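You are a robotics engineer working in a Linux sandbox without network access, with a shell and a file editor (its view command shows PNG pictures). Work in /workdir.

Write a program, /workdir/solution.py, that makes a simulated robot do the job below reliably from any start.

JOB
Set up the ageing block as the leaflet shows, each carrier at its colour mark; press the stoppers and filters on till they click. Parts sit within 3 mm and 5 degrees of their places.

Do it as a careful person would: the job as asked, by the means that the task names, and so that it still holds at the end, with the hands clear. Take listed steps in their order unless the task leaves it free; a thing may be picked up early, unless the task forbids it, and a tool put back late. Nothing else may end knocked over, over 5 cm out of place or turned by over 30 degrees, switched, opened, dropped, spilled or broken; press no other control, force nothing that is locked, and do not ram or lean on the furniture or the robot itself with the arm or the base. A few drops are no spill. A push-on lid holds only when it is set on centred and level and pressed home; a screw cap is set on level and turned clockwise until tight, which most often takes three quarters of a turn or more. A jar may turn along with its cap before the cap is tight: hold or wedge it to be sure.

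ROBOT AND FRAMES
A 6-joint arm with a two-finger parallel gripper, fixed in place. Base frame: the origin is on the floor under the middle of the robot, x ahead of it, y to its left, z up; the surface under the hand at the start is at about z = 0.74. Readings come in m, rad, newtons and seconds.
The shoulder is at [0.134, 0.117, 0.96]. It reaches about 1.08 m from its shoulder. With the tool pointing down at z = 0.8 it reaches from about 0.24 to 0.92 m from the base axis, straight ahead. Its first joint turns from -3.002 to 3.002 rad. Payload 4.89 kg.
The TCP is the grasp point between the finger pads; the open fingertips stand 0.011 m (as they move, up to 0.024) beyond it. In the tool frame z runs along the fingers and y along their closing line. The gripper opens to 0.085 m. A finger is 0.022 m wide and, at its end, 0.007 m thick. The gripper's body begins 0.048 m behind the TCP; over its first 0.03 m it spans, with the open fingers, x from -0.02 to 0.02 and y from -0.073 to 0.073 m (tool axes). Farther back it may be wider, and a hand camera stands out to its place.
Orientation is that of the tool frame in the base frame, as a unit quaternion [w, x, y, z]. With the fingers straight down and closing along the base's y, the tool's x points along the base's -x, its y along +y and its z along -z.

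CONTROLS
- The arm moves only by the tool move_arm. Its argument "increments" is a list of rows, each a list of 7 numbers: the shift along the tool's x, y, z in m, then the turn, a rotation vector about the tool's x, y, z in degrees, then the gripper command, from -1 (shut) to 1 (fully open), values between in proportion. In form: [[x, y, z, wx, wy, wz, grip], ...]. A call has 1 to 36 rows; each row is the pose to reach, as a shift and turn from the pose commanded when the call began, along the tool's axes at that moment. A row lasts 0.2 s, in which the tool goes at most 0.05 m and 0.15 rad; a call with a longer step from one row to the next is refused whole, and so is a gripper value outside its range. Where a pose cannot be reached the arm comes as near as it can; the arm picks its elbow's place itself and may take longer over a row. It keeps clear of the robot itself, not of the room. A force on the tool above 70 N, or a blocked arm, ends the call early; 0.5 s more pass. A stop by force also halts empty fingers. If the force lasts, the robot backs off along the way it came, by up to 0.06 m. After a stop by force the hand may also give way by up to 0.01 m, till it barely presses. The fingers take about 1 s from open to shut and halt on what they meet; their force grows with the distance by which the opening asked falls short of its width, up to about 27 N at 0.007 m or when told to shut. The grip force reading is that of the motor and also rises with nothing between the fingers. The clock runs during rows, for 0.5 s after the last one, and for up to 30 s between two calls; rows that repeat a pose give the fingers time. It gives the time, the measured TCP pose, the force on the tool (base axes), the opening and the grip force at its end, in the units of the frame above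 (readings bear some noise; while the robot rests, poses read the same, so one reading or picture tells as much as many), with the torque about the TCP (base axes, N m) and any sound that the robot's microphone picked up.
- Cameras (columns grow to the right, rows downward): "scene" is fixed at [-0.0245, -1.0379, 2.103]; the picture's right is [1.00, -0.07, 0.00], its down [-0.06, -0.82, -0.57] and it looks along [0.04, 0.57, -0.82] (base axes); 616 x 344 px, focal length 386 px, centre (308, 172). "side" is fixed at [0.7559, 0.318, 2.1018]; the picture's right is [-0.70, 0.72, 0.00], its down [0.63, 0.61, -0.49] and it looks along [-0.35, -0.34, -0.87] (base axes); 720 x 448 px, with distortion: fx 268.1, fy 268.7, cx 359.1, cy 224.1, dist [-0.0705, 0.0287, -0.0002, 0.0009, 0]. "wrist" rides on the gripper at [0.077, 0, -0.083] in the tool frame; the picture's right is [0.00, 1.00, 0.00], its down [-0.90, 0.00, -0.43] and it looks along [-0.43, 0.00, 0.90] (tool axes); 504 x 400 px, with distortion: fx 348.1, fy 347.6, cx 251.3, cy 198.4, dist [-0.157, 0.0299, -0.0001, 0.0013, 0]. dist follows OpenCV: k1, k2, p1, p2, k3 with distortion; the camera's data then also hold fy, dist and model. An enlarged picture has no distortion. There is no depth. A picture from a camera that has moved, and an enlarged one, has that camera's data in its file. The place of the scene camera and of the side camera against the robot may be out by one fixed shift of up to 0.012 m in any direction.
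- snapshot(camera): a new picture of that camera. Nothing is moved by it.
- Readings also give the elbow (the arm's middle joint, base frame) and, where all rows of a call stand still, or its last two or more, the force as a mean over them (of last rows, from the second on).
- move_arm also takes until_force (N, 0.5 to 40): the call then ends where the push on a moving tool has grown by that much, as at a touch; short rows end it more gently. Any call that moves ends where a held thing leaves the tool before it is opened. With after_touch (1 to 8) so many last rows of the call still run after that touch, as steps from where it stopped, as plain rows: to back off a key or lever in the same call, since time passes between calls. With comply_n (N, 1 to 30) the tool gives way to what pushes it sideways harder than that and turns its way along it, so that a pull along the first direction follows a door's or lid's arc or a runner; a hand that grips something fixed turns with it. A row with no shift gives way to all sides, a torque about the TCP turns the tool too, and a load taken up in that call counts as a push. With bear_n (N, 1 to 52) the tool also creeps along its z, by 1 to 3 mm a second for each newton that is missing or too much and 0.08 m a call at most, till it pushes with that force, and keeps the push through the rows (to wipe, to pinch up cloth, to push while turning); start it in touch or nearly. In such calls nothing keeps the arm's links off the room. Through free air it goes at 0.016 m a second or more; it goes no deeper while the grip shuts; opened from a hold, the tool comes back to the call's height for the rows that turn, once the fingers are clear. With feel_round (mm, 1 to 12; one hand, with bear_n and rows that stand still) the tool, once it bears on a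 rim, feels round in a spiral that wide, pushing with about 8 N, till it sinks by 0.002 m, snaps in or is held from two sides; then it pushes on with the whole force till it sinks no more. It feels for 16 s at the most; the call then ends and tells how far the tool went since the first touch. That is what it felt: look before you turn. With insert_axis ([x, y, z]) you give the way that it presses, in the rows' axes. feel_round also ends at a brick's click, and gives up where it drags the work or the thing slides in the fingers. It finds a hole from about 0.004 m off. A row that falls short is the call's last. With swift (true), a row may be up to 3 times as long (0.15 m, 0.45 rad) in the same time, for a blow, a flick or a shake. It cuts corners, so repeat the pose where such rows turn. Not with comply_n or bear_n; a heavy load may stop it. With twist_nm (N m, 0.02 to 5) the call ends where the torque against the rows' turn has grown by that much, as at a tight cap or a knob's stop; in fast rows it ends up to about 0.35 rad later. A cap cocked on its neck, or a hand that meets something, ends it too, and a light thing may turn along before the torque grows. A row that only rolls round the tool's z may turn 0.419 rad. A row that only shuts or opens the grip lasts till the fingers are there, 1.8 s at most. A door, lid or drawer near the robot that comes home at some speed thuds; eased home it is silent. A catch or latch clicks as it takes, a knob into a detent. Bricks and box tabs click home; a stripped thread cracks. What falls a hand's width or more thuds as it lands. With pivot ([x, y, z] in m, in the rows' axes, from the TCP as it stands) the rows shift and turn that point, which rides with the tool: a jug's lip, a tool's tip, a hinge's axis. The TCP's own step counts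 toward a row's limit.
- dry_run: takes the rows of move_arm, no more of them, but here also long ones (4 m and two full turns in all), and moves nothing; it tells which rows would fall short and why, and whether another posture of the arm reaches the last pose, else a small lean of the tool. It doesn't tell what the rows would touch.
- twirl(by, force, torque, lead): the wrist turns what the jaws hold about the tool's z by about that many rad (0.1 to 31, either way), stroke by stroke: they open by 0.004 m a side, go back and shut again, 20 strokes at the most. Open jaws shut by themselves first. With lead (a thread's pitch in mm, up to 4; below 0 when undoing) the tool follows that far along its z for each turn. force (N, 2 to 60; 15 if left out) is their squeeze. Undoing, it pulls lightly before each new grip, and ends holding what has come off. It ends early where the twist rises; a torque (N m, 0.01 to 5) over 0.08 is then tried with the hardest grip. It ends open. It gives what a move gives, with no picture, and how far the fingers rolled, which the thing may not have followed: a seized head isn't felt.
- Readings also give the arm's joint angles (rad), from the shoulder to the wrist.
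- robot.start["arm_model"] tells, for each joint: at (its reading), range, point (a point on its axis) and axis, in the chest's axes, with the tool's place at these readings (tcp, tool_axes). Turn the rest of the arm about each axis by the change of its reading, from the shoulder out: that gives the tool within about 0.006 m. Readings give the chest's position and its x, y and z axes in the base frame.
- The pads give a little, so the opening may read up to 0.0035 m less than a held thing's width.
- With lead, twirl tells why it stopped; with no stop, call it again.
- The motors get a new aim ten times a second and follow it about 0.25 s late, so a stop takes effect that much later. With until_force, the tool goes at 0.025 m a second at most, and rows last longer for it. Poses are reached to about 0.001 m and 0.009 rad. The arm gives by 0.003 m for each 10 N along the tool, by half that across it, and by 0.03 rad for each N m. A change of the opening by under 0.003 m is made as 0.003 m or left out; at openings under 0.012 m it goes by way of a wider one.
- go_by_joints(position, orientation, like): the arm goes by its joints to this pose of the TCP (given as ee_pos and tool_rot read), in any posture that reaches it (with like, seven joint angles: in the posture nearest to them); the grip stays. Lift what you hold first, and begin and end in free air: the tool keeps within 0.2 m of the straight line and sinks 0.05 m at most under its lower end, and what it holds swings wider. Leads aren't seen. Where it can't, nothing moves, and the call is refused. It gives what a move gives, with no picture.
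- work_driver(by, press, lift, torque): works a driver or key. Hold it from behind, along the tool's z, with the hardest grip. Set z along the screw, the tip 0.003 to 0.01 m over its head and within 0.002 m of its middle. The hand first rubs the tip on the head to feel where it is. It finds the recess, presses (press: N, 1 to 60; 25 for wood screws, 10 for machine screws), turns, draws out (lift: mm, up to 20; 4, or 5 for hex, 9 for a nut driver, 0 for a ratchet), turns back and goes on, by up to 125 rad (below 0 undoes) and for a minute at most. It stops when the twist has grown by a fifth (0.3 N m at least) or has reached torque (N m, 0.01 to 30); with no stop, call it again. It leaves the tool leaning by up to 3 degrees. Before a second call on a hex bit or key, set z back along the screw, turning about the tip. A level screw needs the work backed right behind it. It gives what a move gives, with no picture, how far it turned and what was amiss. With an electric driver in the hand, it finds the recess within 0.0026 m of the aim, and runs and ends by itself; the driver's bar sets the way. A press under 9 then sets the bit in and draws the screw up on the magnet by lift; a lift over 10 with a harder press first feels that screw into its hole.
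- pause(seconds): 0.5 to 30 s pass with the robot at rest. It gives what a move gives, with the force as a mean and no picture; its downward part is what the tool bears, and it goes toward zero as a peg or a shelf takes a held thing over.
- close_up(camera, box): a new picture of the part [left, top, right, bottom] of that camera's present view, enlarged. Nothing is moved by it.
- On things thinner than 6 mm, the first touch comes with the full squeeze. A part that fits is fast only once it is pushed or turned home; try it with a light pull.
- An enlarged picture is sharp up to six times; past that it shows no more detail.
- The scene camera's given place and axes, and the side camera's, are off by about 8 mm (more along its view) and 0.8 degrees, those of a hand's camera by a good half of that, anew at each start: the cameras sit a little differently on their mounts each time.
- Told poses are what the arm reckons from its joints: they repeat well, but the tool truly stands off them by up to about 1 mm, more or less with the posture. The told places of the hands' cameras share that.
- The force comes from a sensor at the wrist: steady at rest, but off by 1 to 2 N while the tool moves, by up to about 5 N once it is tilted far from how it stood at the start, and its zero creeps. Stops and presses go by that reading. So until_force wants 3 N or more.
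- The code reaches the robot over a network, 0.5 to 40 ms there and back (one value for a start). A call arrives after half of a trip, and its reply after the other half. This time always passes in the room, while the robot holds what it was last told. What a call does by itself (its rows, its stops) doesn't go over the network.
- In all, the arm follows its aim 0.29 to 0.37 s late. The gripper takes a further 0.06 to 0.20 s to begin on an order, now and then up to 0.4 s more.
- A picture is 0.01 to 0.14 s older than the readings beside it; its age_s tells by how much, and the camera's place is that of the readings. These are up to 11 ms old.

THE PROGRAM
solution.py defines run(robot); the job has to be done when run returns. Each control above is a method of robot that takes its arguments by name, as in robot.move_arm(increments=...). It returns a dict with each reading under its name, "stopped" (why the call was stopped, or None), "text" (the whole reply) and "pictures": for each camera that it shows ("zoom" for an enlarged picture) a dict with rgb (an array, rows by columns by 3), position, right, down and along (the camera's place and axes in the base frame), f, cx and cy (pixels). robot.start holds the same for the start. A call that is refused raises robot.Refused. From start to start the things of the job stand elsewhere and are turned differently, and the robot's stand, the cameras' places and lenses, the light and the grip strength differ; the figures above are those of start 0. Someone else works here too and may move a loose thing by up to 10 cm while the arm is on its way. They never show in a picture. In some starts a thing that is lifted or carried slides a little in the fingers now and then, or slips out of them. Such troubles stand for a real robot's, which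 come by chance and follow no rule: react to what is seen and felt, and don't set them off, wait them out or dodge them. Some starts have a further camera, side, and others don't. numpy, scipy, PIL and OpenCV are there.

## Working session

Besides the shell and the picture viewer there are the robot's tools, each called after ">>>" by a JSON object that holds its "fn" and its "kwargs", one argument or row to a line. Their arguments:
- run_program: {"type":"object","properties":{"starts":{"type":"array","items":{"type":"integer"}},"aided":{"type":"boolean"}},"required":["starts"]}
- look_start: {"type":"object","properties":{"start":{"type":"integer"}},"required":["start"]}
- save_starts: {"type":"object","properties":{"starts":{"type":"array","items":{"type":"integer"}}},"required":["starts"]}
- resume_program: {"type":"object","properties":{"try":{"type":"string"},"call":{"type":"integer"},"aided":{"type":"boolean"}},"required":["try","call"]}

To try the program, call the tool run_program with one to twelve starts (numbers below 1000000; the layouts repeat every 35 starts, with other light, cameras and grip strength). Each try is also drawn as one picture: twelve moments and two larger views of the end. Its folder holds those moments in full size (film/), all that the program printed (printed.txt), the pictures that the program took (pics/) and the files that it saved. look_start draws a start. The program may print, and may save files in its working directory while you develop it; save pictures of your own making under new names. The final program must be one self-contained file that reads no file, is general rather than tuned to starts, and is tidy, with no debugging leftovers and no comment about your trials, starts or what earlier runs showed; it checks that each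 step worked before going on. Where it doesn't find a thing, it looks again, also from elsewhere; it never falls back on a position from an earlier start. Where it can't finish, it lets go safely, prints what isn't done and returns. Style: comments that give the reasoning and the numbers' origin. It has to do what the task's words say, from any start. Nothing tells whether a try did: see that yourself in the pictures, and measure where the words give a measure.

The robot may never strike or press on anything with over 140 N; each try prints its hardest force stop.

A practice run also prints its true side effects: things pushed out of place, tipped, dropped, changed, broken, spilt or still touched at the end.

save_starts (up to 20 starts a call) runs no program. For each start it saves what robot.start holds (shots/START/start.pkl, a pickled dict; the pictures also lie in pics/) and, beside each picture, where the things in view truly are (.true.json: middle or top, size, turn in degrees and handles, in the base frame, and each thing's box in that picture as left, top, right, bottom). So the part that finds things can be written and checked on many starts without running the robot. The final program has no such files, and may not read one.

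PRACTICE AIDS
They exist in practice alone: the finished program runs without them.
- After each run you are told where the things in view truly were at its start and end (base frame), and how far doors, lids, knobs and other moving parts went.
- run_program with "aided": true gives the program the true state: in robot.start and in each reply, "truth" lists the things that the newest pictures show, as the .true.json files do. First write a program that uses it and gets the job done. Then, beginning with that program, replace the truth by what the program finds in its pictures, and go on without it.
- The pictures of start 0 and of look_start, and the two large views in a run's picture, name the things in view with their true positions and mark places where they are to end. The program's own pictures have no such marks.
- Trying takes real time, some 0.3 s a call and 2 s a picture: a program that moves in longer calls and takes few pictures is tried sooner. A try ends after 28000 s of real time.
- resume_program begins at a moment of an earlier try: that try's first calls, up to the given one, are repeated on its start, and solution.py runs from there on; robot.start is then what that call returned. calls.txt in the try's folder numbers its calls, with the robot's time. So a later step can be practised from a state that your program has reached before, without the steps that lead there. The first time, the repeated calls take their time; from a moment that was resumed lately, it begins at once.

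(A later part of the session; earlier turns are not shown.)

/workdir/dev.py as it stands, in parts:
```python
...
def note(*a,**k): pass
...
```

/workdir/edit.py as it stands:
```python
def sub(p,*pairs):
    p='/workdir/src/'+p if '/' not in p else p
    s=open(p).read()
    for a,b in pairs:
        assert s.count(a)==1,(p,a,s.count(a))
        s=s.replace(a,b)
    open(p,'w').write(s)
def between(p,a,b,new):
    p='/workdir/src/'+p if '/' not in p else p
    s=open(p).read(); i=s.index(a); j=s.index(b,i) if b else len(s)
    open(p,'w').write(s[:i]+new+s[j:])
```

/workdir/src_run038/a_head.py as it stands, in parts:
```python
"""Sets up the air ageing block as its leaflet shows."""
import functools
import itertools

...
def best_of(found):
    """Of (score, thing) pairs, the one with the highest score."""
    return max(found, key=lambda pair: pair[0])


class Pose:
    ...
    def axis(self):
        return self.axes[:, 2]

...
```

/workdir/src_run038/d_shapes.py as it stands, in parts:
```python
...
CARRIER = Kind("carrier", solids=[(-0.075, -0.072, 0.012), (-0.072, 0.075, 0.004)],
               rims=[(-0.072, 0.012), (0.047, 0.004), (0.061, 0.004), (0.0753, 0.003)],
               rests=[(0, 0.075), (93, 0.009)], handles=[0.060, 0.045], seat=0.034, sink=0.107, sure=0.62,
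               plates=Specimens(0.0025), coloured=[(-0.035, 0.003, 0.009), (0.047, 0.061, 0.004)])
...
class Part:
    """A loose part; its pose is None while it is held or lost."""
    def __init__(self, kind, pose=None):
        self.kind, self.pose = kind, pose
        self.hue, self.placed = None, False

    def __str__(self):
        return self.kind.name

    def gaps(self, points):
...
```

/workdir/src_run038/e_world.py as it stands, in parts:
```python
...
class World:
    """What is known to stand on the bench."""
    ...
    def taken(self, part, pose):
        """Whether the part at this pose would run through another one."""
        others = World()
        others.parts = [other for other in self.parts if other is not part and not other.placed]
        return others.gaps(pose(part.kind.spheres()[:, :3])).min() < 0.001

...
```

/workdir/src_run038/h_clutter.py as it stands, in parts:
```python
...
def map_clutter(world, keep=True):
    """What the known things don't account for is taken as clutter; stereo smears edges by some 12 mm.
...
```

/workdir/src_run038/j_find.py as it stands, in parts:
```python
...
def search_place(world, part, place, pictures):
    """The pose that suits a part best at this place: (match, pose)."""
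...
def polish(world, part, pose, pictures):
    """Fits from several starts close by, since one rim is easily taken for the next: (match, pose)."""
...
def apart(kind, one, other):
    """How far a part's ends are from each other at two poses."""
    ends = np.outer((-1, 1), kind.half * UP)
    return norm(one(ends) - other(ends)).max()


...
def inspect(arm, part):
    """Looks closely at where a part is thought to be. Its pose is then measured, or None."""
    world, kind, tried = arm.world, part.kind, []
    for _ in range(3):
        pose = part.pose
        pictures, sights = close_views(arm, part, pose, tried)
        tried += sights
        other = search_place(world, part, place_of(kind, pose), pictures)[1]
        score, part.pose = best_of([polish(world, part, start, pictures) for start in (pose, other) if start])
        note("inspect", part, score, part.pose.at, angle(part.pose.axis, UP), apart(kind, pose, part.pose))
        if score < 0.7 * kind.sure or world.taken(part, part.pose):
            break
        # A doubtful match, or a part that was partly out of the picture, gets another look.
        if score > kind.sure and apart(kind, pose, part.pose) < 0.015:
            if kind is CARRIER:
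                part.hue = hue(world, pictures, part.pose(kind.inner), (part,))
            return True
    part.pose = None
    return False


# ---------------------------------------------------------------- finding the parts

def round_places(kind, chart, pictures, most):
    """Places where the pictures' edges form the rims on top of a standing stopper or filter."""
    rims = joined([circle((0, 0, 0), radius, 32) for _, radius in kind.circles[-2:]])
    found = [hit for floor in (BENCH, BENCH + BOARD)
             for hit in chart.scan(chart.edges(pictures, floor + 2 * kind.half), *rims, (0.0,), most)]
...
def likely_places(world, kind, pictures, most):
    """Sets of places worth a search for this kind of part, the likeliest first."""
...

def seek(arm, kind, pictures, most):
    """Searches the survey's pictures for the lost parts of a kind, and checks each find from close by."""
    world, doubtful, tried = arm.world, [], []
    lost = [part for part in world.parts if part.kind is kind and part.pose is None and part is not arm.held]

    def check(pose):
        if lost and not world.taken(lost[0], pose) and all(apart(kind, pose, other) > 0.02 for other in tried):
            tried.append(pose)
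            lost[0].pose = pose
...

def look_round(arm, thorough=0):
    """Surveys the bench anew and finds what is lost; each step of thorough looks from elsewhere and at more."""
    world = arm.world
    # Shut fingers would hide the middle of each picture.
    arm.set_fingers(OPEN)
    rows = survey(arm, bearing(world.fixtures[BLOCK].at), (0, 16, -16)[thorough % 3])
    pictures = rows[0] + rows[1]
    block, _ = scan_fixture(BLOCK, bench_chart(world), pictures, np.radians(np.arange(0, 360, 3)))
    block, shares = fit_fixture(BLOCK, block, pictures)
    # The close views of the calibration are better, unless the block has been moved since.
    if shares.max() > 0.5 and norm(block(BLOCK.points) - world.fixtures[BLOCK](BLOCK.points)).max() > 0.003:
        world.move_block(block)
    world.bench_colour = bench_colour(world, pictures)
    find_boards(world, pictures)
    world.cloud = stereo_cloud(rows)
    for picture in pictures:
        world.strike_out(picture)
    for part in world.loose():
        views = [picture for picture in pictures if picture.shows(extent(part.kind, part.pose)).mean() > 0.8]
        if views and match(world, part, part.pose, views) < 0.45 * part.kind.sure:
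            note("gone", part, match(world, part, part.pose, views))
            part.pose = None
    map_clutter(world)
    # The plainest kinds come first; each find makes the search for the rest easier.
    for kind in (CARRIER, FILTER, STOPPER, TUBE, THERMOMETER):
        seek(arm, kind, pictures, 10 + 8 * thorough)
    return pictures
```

```bash
cd /workdir && ls drv; cat > e.py <<'EOF'
from edit import *
between('j_find.py','def seek(arm, kind, pictures, most):','def look_round(','''def seek(arm, kind, pictures, thorough):
    """Searches the survey's pictures for the lost parts of a kind, and checks each find from close by.

    A lead or a print may narrowly pass for a part, so such a find gives way to a better one."""
    world, most, doubtful, tried = arm.world, 10 + 8 * thorough, [], []
    parts = [part for part in world.parts if part.kind is kind and not part.placed and part is not arm.held]

    def all_above(least):
        return all(part.certainty > least for part in parts)

    def check(pose):
        find, weakest = Part(kind, pose), min(parts, key=lambda part: part.certainty)
        if world.taken(find, pose) or any(apart(kind, pose, other) < 0.02 for other in tried):
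            return
        tried.append(pose)
        world.parts.append(find)
        map_clutter(world, keep=False)
        with contextlib.suppress(Trouble):
            if inspect(arm, find) and find.certainty > weakest.certainty:
                weakest.pose, weakest.hue, weakest.score = find.pose, find.hue, find.score
        world.parts.remove(find)
        map_clutter(world)

    for place in itertools.chain.from_iterable(likely_places(world, kind, pictures, most)):
        if all_above(CLEARLY):
            return
        score, pose = search_place(world, Part(kind), place, pictures)
        # From afar a standing carrier scores lower than the other parts.
        if pose and score > kind.sure * (0.6 if kind is CARRIER and pose.axis[2] > 0.9 else 1.1):
            note("candidate", kind.name, score, pose.at)
            check(pose)
        elif score > 0.5 * kind.sure:
            doubtful.append((score, pose))
    for score, pose in sorted(doubtful, key=lambda pair: -pair[0])[:most]:
        if not all_above(CLEARLY if thorough else 0):
            note("doubtful", kind.name, score, pose.at)
            check(pose)


''')
sub('j_find.py',('seek(arm, kind, pictures, 10 + 8 * thorough)','seek(arm, kind, pictures, thorough)'),
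('''        score, part.pose = best_of([polish(world, part, start, pictures) for start in (pose, other) if start])
        note("inspect", part, score,''','''        part.score, part.pose = best_of([polish(world, part, start, pictures) for start in (pose, other) if start])
        note("inspect", part, part.score,'''),
('if score < 0.7 * kind.sure or world.taken','if part.certainty < 0.7 or world.taken'),
('if score > kind.sure and apart(kind, pose, part.pose) < 0.015:','if part.certainty > 1 and apart(kind, pose, part.pose) < 0.015:'),
('''# ---------------------------------------------------------------- finding the parts
''','''# ---------------------------------------------------------------- finding the parts

# With this certainty a find is taken to be beyond doubt.
CLEARLY = 1.15

'''))
sub('d_shapes.py',('''        self.hue, self.placed = None, False

    def __str__(self):
        return self.kind.name
''','''        self.hue, self.score, self.placed = None, 0.0, False

    def __str__(self):
        return self.kind.name

    @property
    def certainty(self):
        """Its match at the last close look, as a share of the least that shows it to be there."""
        return 0.0 if self.pose is None else self.score / self.kind.sure
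'''))
sub('e_world.py',('''        """Whether the part at this pose would run through another one."""
        others = World()
        others.parts = [other for other in self.parts if other is not part and not other.placed]
''','''        """Whether the part at this pose would run through a loose one or one of its own kind."""
        others = World()
        others.parts = [other for other in self.parts
                        if other is not part and (other.kind is part.kind or not other.placed)]
'''))
sub('a_head.py',('import functools\n','import contextlib\nimport functools\n'))
EOF
python3 e.py; cat edit.py; sed -n 218,232p src/j_find.py; grep -n "taken(" src/*.py
```

```text
collect.py
log.py
phys.py
probe.py
still.py
x.py
def sub(p,*pairs):
    p='/workdir/src/'+p if '/' not in p else p
    s=open(p).read()
    for a,b in pairs:
        assert s.count(a)==1,(p,a,s.count(a))
        s=s.replace(a,b)
    open(p,'w').write(s)
def between(p,a,b,new):
    p='/workdir/src/'+p if '/' not in p else p
    s=open(p).read(); i=s.index(a); j=s.index(b,i) if b else len(s)
    open(p,'w').write(s[:i]+new+s[j:])
# With this certainty a find is taken to be beyond doubt.
CLEARLY = 1.15


def round_places(kind, chart, pictures, most):
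    """Places where the pictures' edges form the rims on top of a standing stopper or filter."""
    rims = joined([circle((0, 0, 0), radius, 32) for _, radius in kind.circles[-2:]])
    found = [hit for floor in (BENCH, BENCH + BOARD)
             for hit in chart.scan(chart.edges(pictures, floor + 2 * kind.half), *rims, (0.0,), most)]
    return [at for _, at, _ in sorted(found, key=lambda hit: -hit[0])[:most]]


def raised_places(world, chart, most):
    """Small things that stand up to 0.035 m high in the stereo points and are not known yet."""
    cloud = world.cloud[world.gaps(world.cloud, within=0.01) > 0.005]
src/e_world.py:149:    def taken(self, part, pose):
src/j_find.py:132:                if not world.taken(part, pose):
src/j_find.py:205:        if part.certainty < 0.7 or world.taken(part, part.pose):
src/j_find.py:276:        if world.taken(find, pose) or any(apart(kind, pose, other) < 0.02 for other in tried):
```

```bash
cd /workdir && cat build.sh && wc -l src/* && cat src/j_find.py
```

```text
#!/bin/sh
# build.sh [driver]: solution.py = src/*.py + a practice driver, or without one the final program (notes stripped)
if [ -n "$1" ]; then cat src/*.py $1 > solution.py; else cat src/*.py | grep -v -e '^ *note(' -e '# dbg$' > solution.py; fi
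python3 -m py_compile solution.py
    89 src/a_head.py
    68 src/b_arm.py
   214 src/c_picture.py
   210 src/d_shapes.py
   168 src/e_world.py
   211 src/f_motion.py
   206 src/g_survey.py
    73 src/h_clutter.py
   193 src/i_grips.py
   329 src/j_find.py
   398 src/k_hands.py
   189 src/l_job.py
  2348 total


# ---------------------------------------------------------------- making out a part

# How much colour counts beside the edges in a match.
COLOUR_WEIGHT = 0.6


def sight_masks(world, part, pose, pictures):
    """For each picture, which points of a part's outline no other thing hides.

    A part that is still sought is itself among the clutter, which then doesn't count."""
    return {picture: world.in_sight(part.kind.outline(pose, picture.camera.at)[0], picture.camera.at, (part,),
                                    clutter=part.pose is not None) for picture in pictures}


def fit_part(world, part, pose, pictures, reaches=(0.003, 0.002, 0.001, 0.0006),
             leeway=(0.004, 0.004, 0.003, 0.1, 0.1, 0.1)):
    """The part's pose that fits the pictures best, and each picture's share of edges found."""
    clear = sight_masks(world, part, pose, pictures)

    def outline(x, picture):
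        points, tangents, seen = part.kind.outline(pose.nudged(x), picture.camera.at)
        return points, tangents, seen & clear[picture]

    x, _, shares = fit_outline(outline, leeway, pictures, reaches)
    return pose.nudged(x), shares


def tint(kind, colour):
    """From 0 to 1: how much a log colour, less that of the bench, looks like this kind of part."""
    def ramp(value, low, high):
        return np.clip((value - low) / (high - low), 0, 1)

    red, green, blue = np.moveaxis(colour, -1, 0)
    if kind is TUBE:
        # The glass is faintly teal.
        return (ramp(green - 0.6 * red - 0.4 * blue, 0.01, 0.06)
                * ramp(green - blue, -0.06, -0.01) * ramp(blue - red, -0.15, -0.05))
    if kind is FILTER:
        # Yellow.
        return ramp(np.minimum(red, green + 0.1) - blue, 0.1, 0.5)
    if kind is STOPPER:
        # Cream: light, and only a little yellow.
        return ramp(red + 2 * np.clip(red - blue, -0.1, 0.12), 0.1, 0.5) * ramp(red - blue, 0.5, 0.3)
    # A carrier has any strong colour, the steel thermometer none.
    return ramp(np.ptp(colour, axis=-1), 0.15, 0.5) * (kind is CARRIER)


@functools.lru_cache(8)
def tints(world, kind, picture):
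    return tint(kind, np.log(picture.smooth() + 8) - world.bench_colour) * picture.open


def standing_out(world, kind, pose, picture, shifts=np.zeros((1, 3))):
    """For each shift of the pose, how much more of the kind's colour shows inside it than beside it."""
    inner, outer = (tints(world, kind, picture)[picture.index(picture.project(points + shifts[:, None]))].mean(1)
                    for points in kind.surround(pose, picture.camera.at))
    return inner - outer


def hue(world, pictures, points, skip=()):
    """The direction in which the colour at these points departs from grey."""
    colours = np.vstack([picture.colours(points[world.in_sight(points, picture.camera.at, skip, clutter=False)])
                         for picture in pictures])
    colours = np.log(colours + 8) - world.bench_colour
    colours -= colours.mean(1, keepdims=True)
    return unit((colours * norm(colours)[:, None]).sum(0))


def match(world, part, pose, pictures):
    """From 0 to about 1.2: how well the pictures' edges and colours follow the part at this pose."""
    total, count, whole = 0.0, 0, 1
    for picture, clear in sight_masks(world, part, pose, pictures).items():
        points, tangents, seen = part.kind.outline(pose, picture.camera.at)
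        whole = max(whole, seen.sum())
        seen = seen & clear & picture.shows(points)
        spread = round(max(0.0004 * picture.scale(pose.at), 0.7), 1)
        total, count = total + agreement(picture, points[seen], tangents[seen], spread).sum(), count + seen.sum()
    colour = np.mean([standing_out(world, part.kind, pose, picture) for picture in pictures])
    # A few points in sight prove nothing.
    return total / max(count, 0.6 * whole) + COLOUR_WEIGHT * colour


def stances(kind, place, floor, lying):
    """Poses in which a part may stand (or lie) with its axis over the place, each with shifts to try."""
    square = grid(span(-0.018, 0.018, 0.002), span(-0.018, 0.018, 0.002), (0.0,))
    for tilt, height in kind.rests + kind.leans:
        at = place + (floor + height) * UP
        if tilt % 180 == 0 and not lying:
            for yaw in np.radians(np.arange(0, 180, 15)) if kind is CARRIER else (0.0,):
                yield Pose(at, tilted(tilt, yaw)), square
        elif tilt % 180 and lying:
            # A thermometer is spotted by its dial, a tube or a carrier anywhere along its length.
            mark, along = (kind.handles[0], 0.012) if kind is THERMOMETER else (0, max(0.8 * kind.half, 0.012))
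            shifts = grid(span(-along, along, 0.003) - mark, span(-0.01, 0.01, 0.0025))
            for yaw in np.radians(np.arange(0, 360, 6 if kind.half > 0.02 else 15)):
                yield Pose(at, tilted(tilt, yaw)), shifts @ np.array([level(yaw), level(yaw + np.pi / 2)])


def rough_match(world, kind, pose, shifts, pictures):
    """The best of these shifts of the pose, by widened edges: (score, pose)."""
    total = np.zeros(len(shifts))
    for picture in pictures:
        points, tangents, seen = kind.outline(pose, picture.camera.at)
        points, tangents = points[seen][::2], tangents[seen][::2]
        _, normals = trace(picture, points, tangents)
        field = picture.edges(round(max(0.0012 * picture.scale(pose.at), 1.2)))
        along = ((normals[:, 0] - 1j * normals[:, 1]) ** 2).astype(np.complex64)
        total += (field[picture.index(picture.project(points + shifts[:, None]))] @ along).real / len(points)
        total += COLOUR_WEIGHT * standing_out(world, kind, pose, picture, shifts)
    return total.max() / len(pictures), pose.shifted(shifts[total.argmax()])


def search_place(world, part, place, pictures):
    """The pose that suits a part best at this place: (match, pose)."""
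    kind, found = part.kind, [(0.0, None)]
    for lying, floor in itertools.product((False, True), world.floors(place)):
        middle = place + (floor + (0.014 if lying else kind.half)) * UP
        ends = middle + np.outer((-1, 0, 1), 0 * UP if lying else kind.half * UP)
        merits = [(picture.shows(ends) & world.in_sight(ends + 0.01 * UP, picture.camera.at, (part,), False)).sum()
                  - norm(picture.camera.at - middle) for picture in pictures]
        views = [pictures[k] for k in np.argsort(merits)[::-1][:4] if merits[k] > 0]
        if not views:
            continue
        rough = [rough_match(world, kind, *stance, views[:3]) for stance in stances(kind, place, floor, lying)]
        tried = []
        for _, pose in sorted(rough, key=lambda pair: -pair[0]):
            if len(tried) < 3 and all(angle(pose.axis, other) > 25 for other in tried):
                tried.append(pose.axis)
                pose, _ = fit_part(world, part, pose, views, (0.003, 0.002, 0.001))
                if not world.taken(part, pose):
                    found.append((match(world, part, pose, views), pose))
    return best_of(found)


def polish(world, part, pose, pictures):
    """Fits from several starts close by, since one rim is easily taken for the next: (match, pose)."""
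    best = -1.0, pose
    steps = [Pose(0.004 * way @ pose.axes, np.eye(3)) for way in (0 * UP, pose.axis, -pose.axis, UP, -UP)]
    if part.kind is TUBE:
        # Only its band tells a tube's ends apart.
        steps.insert(1, Pose(np.zeros(3), turn([np.pi, 0, 0])))
    for step in steps:
        fitted, _ = fit_part(world, part, best[1] * step, pictures)
        best = best_of([best, (match(world, part, fitted, pictures), fitted)])
    return best


def place_of(kind, pose):
    """The place on the bench by which a part is sought: its middle, or a thermometer's dial."""
    return pose(kind.handles[0] * UP * (kind is THERMOMETER)) * (1, 1, 0)


def extent(kind, pose):
    """Points round a part, to frame it in a picture."""
    return pose(np.vstack([kind.rims[0][::3], kind.half * UP, -kind.half * UP]))


def apart(kind, one, other):
    """How far a part's ends are from each other at two poses."""
    ends = np.outer((-1, 1), kind.half * UP)
    return norm(one(ends) - other(ends)).max()


def close_views(arm, part, pose, avoid=()):
    """Two enlarged pictures of a part at pose, from free directions that lie well apart.

    The directions in avoid (a list, which grows) have been tried already."""
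    points = extent(part.kind, pose)[::4]
    views = arm.viewpoints(pose.at, (0.22, 0.27, 0.33, 0.40))
    if not views:
        raise Trouble(f"the camera can't get a view of the {part}")
    costs = []
    for tool, sight in views:
        line = pose.at + span(0.1, 0.9, 0.05)[:, None] * (tool(LENS) - pose.at)
        hidden = (1 - arm.world.in_sight(points, tool(LENS), (part,)).mean()
                  + 4 * (arm.world.clutter_gaps(line) < 0.01).mean())
        # Seen along its axis a part shows little of its tilt.
        end_on = max(abs(sight @ pose.axis) - 0.85, 0)
        stale = sum(max(1 - angle(sight, other) / 25, 0) for other in avoid)
        slant = abs(angle(sight, -UP) - 35) / 50
        costs.append(4 * hidden + 8 * end_on + stale + slant + 4 * norm(tool(LENS) - pose.at))
    pictures, sights = [], []
    for _ in range(2):
        alike = [sum(max(1 - angle(sight, other) / 45, 0) for other in sights) for _, sight in views]
        efforts = [arm.effort(tool) for tool, _ in views]
        tool, sight = views[np.argmin(np.array(costs) + 4 * np.array(alike) + 0.3 * np.array(efforts))]
        arm.travel(tool)
        pictures.append(arm.world.strike_out(arm.close_up(extent(part.kind, pose), 0.015)))
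        sights.append(sight)
    return pictures, sights


def inspect(arm, part):
    """Looks closely at where a part is thought to be. Its pose is then measured, or None."""
    world, kind, tried = arm.world, part.kind, []
    for _ in range(3):
        pose = part.pose
        pictures, sights = close_views(arm, part, pose, tried)
        tried += sights
        other = search_place(world, part, place_of(kind, pose), pictures)[1]
        part.score, part.pose = best_of([polish(world, part, start, pictures) for start in (pose, other) if start])
        note("inspect", part, part.score, part.pose.at, angle(part.pose.axis, UP), apart(kind, pose, part.pose))
        if part.certainty < 0.7 or world.taken(part, part.pose):
            break
        # A doubtful match, or a part that was partly out of the picture, gets another look.
        if part.certainty > 1 and apart(kind, pose, part.pose) < 0.015:
            if kind is CARRIER:
                part.hue = hue(world, pictures, part.pose(kind.inner), (part,))
            return True
    part.pose = None
    return False


# ---------------------------------------------------------------- finding the parts

# With this certainty a find is taken to be beyond doubt.
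CLEARLY = 1.15


def round_places(kind, chart, pictures, most):
    """Places where the pictures' edges form the rims on top of a standing stopper or filter."""
    rims = joined([circle((0, 0, 0), radius, 32) for _, radius in kind.circles[-2:]])
    found = [hit for floor in (BENCH, BENCH + BOARD)
             for hit in chart.scan(chart.edges(pictures, floor + 2 * kind.half), *rims, (0.0,), most)]
    return [at for _, at, _ in sorted(found, key=lambda hit: -hit[0])[:most]]


def raised_places(world, chart, most):
    """Small things that stand up to 0.035 m high in the stereo points and are not known yet."""
    cloud = world.cloud[world.gaps(world.cloud, within=0.01) > 0.005]
    cells = np.round(chart.cells(cloud)).astype(int)
    inside = ((cells >= 0) & (cells < chart.shape)).all(1)
    low = cloud[:, 2] < world.floor(cloud) + 0.035
    maps = np.zeros((2, *chart.shape), np.float32)
    maps[(low[inside].astype(int), *cells[inside].T)] = 1
    size = 0.012 / chart.cell
    spots = cv2.GaussianBlur(maps[1], (0, 0), 0.6 * size) - cv2.GaussianBlur(maps[1] + 2 * maps[0], (0, 0), 2 * size)
    return chart.points(0, chart.peaks(spots, most))


def tinted_places(world, kind, chart, pictures, most):
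    """Spots of the kind's colour."""
    colour, shown = chart.colours(pictures, BENCH + (0.045 if kind is CARRIER else 0.02))
    likeness = tint(kind, colour - world.bench_colour) * shown
    size = min(kind.radius, 0.014) / chart.cell
    spots = cv2.GaussianBlur(likeness, (0, 0), 0.6 * size) - cv2.GaussianBlur(likeness, (0, 0), 2 * size)
    return chart.points(0, chart.peaks(spots - 0.03, most))


def likely_places(world, kind, pictures, most):
    """Sets of places worth a search for this kind of part, the likeliest first."""
    chart = bench_chart(world)
    if kind is CARRIER and CARRIER_BOARD in world.fixtures:
        yield [world.fixtures[CARRIER_BOARD]((x, 0, 0)) * (1, 1, 0) for x in CARRIER_BOARD.holes[:3, 0]]
    if kind in (STOPPER, FILTER):
        yield round_places(kind, chart, pictures, most // 2)
    if kind is not THERMOMETER:
        yield tinted_places(world, kind, chart, pictures, most)
    yield raised_places(world, chart, most)


def seek(arm, kind, pictures, thorough):
    """Searches the survey's pictures for the lost parts of a kind, and checks each find from close by.

    A lead or a print may narrowly pass for a part, so such a find gives way to a better one."""
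    world, most, doubtful, tried = arm.world, 10 + 8 * thorough, [], []
    parts = [part for part in world.parts if part.kind is kind and not part.placed and part is not arm.held]

    def all_above(least):
        return all(part.certainty > least for part in parts)

    def check(pose):
        find, weakest = Part(kind, pose), min(parts, key=lambda part: part.certainty)
        if world.taken(find, pose) or any(apart(kind, pose, other) < 0.02 for other in tried):
            return
        tried.append(pose)
        world.parts.append(find)
        map_clutter(world, keep=False)
        with contextlib.suppress(Trouble):
            if inspect(arm, find) and find.certainty > weakest.certainty:
                weakest.pose, weakest.hue, weakest.score = find.pose, find.hue, find.score
        world.parts.remove(find)
        map_clutter(world)

    for place in itertools.chain.from_iterable(likely_places(world, kind, pictures, most)):
        if all_above(CLEARLY):
            return
        score, pose = search_place(world, Part(kind), place, pictures)
        # From afar a standing carrier scores lower than the other parts.
        if pose and score > kind.sure * (0.6 if kind is CARRIER and pose.axis[2] > 0.9 else 1.1):
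            note("candidate", kind.name, score, pose.at)
            check(pose)
        elif score > 0.5 * kind.sure:
            doubtful.append((score, pose))
    for score, pose in sorted(doubtful, key=lambda pair: -pair[0])[:most]:
        if not all_above(CLEARLY if thorough else 0):
            note("doubtful", kind.name, score, pose.at)
            check(pose)


def look_round(arm, thorough=0):
    """Surveys the bench anew and finds what is lost; each step of thorough looks from elsewhere and at more."""
    world = arm.world
    # Shut fingers would hide the middle of each picture.
    arm.set_fingers(OPEN)
    rows = survey(arm, bearing(world.fixtures[BLOCK].at), (0, 16, -16)[thorough % 3])
    pictures = rows[0] + rows[1]
    block, _ = scan_fixture(BLOCK, bench_chart(world), pictures, np.radians(np.arange(0, 360, 3)))
    block, shares = fit_fixture(BLOCK, block, pictures)
    # The close views of the calibration are better, unless the block has been moved since.
    if shares.max() > 0.5 and norm(block(BLOCK.points) - world.fixtures[BLOCK](BLOCK.points)).max() > 0.003:
        world.move_block(block)
    world.bench_colour = bench_colour(world, pictures)
    find_boards(world, pictures)
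    world.cloud = stereo_cloud(rows)
    for picture in pictures:
        world.strike_out(picture)
    for part in world.loose():
        views = [picture for picture in pictures if picture.shows(extent(part.kind, part.pose)).mean() > 0.8]
        if views and match(world, part, part.pose, views) < 0.45 * part.kind.sure:
            note("gone", part, match(world, part, part.pose, views))
            part.pose = None
    map_clutter(world)
    # The plainest kinds come first; each find makes the search for the rest easier.
    for kind in (CARRIER, FILTER, STOPPER, TUBE, THERMOMETER):
        seek(arm, kind, pictures, thorough)
    return pictures
```

```bash
cd /workdir; cat drv/log.py; ls drv runs | head -100
```

```text
import os, time, sys
_LOG = open("log.txt", "w"); _N = [0]; _R = [None]; _T0 = time.time()
np.set_printoptions(precision=3, suppress=True, linewidth=200)
import pickle
def note(*a, picture=None, curves=(), keep=None, truth=None):
    tag = ""
    if keep is not None:
        pickle.dump(dict(rgb=picture.rgb, f=picture.f, centre=picture.centre, cam=(picture.camera.at, picture.camera.axes), open=np.packbits(picture.open),
                         tool=(keep.pose.at, keep.pose.axes), hold=(keep.hold.at, keep.hold.axes), opening=keep.opening, width=keep.grip.width, kind=keep.held.kind.name), open(f"n{_N[0] + 1:03d}.pkl", "wb"))
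    if truth is not None and "truth" in _R[0].robot.start:
        T = [t for t in _R[0].robot.snapshot(camera="wrist")["truth"] if t["name"] == "specimen carrier" and norm(np.array(t["centre"]) - truth.at) < 0.02]
        a += ("TRUE", [round((t["yaw"] - np.degrees(np.arctan2(truth.axes[1, 0], truth.axes[0, 0])) + 90) % 180 - 90, 1) for t in T])
    if picture is not None:
        _N[0] += 1; tag = f"[n{_N[0]:03d}]"
        im = picture.rgb[:, :, ::-1].copy(); im[~picture.open] = im[~picture.open] * 0.7
        for p, _, seen in curves:
            for u in picture.project(p[seen]):
                if np.abs(u).max() < 3000: cv2.circle(im, (int(u[0] * 8), int(u[1] * 8)), 8, (0, 0, 255), -1, cv2.LINE_AA, 3)
        cv2.putText(im, f"{tag} {a[0]}", (3, 16), 0, .55, (0, 255, 255)); cv2.imwrite(f"n{_N[0]:03d}.jpg", im)
    print(f"{_R[0].reading['time']:.0f}", *[f"{v:.4g}" if isinstance(v, (float, np.floating)) else v for v in a], tag, file=_LOG, flush=True)
_init = Arm.__init__
def _arm(s, *a): _init(s, *a); _R[0] = s
Arm.__init__ = _arm
_rows = Arm.rows
def _logged(s, poses, rest=1, **o):
    r = _rows(s, poses, rest, **o)
    if s.reading.get("heard") or (r and "until_force" not in o): note("!!", s.reading.get("heard"), r, s.pose.at, s.opening)
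    return r
Arm.rows = _logged
_ti = Trouble.__init__
def _trouble(s, m): _ti(s, m); note("TROUBLE", m)
Trouble.__init__ = _trouble
_run = run
def run(robot):
    _run(robot); import resource; note("end", time.time() - _T0, resource.getrusage(0).ru_maxrss // 1024)
drv:
collect.py
log.py
phys.py
probe.py
still.py
x.py

runs:
003_start0
004_start0
005_start0
006_start0
006_start3
006_start7
006_start8
007_start0
008_start0
008_start2
009_start1
009_start10
009_start11
009_start12
009_start13
009_start3
009_start4
009_start5
009_start6
009_start7
009_start8
009_start9
010_start14
010_start15
010_start16
010_start17
010_start18
010_start19
010_start20
010_start21
010_start22
010_start23
010_start24
010_start25
011_start26
011_start27
011_start28
011_start29
011_start30
011_start31
011_start32
011_start33
011_start34
012_start4
013_start4
014_start0
014_start1
014_start2
014_start3
014_start5
014_start6
015_start3
016_start3
017_start2
017_start3
017_start6
017_start7
017_start8
017_start9
018_start2
019_start6
020_start2
021_start6
022_start10
022_start11
022_start12
022_start14
022_start18
022_start19
023_start14
023_start18
023_start21
023_start25
023_start30
023_start31
024_start14
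025_start13
025_start14
025_start15
025_start16
025_start17
025_start20
025_start22
025_start34
026_start22
027_start22
028_start22
029_start22
030_start22
031_start34
032_start14
```

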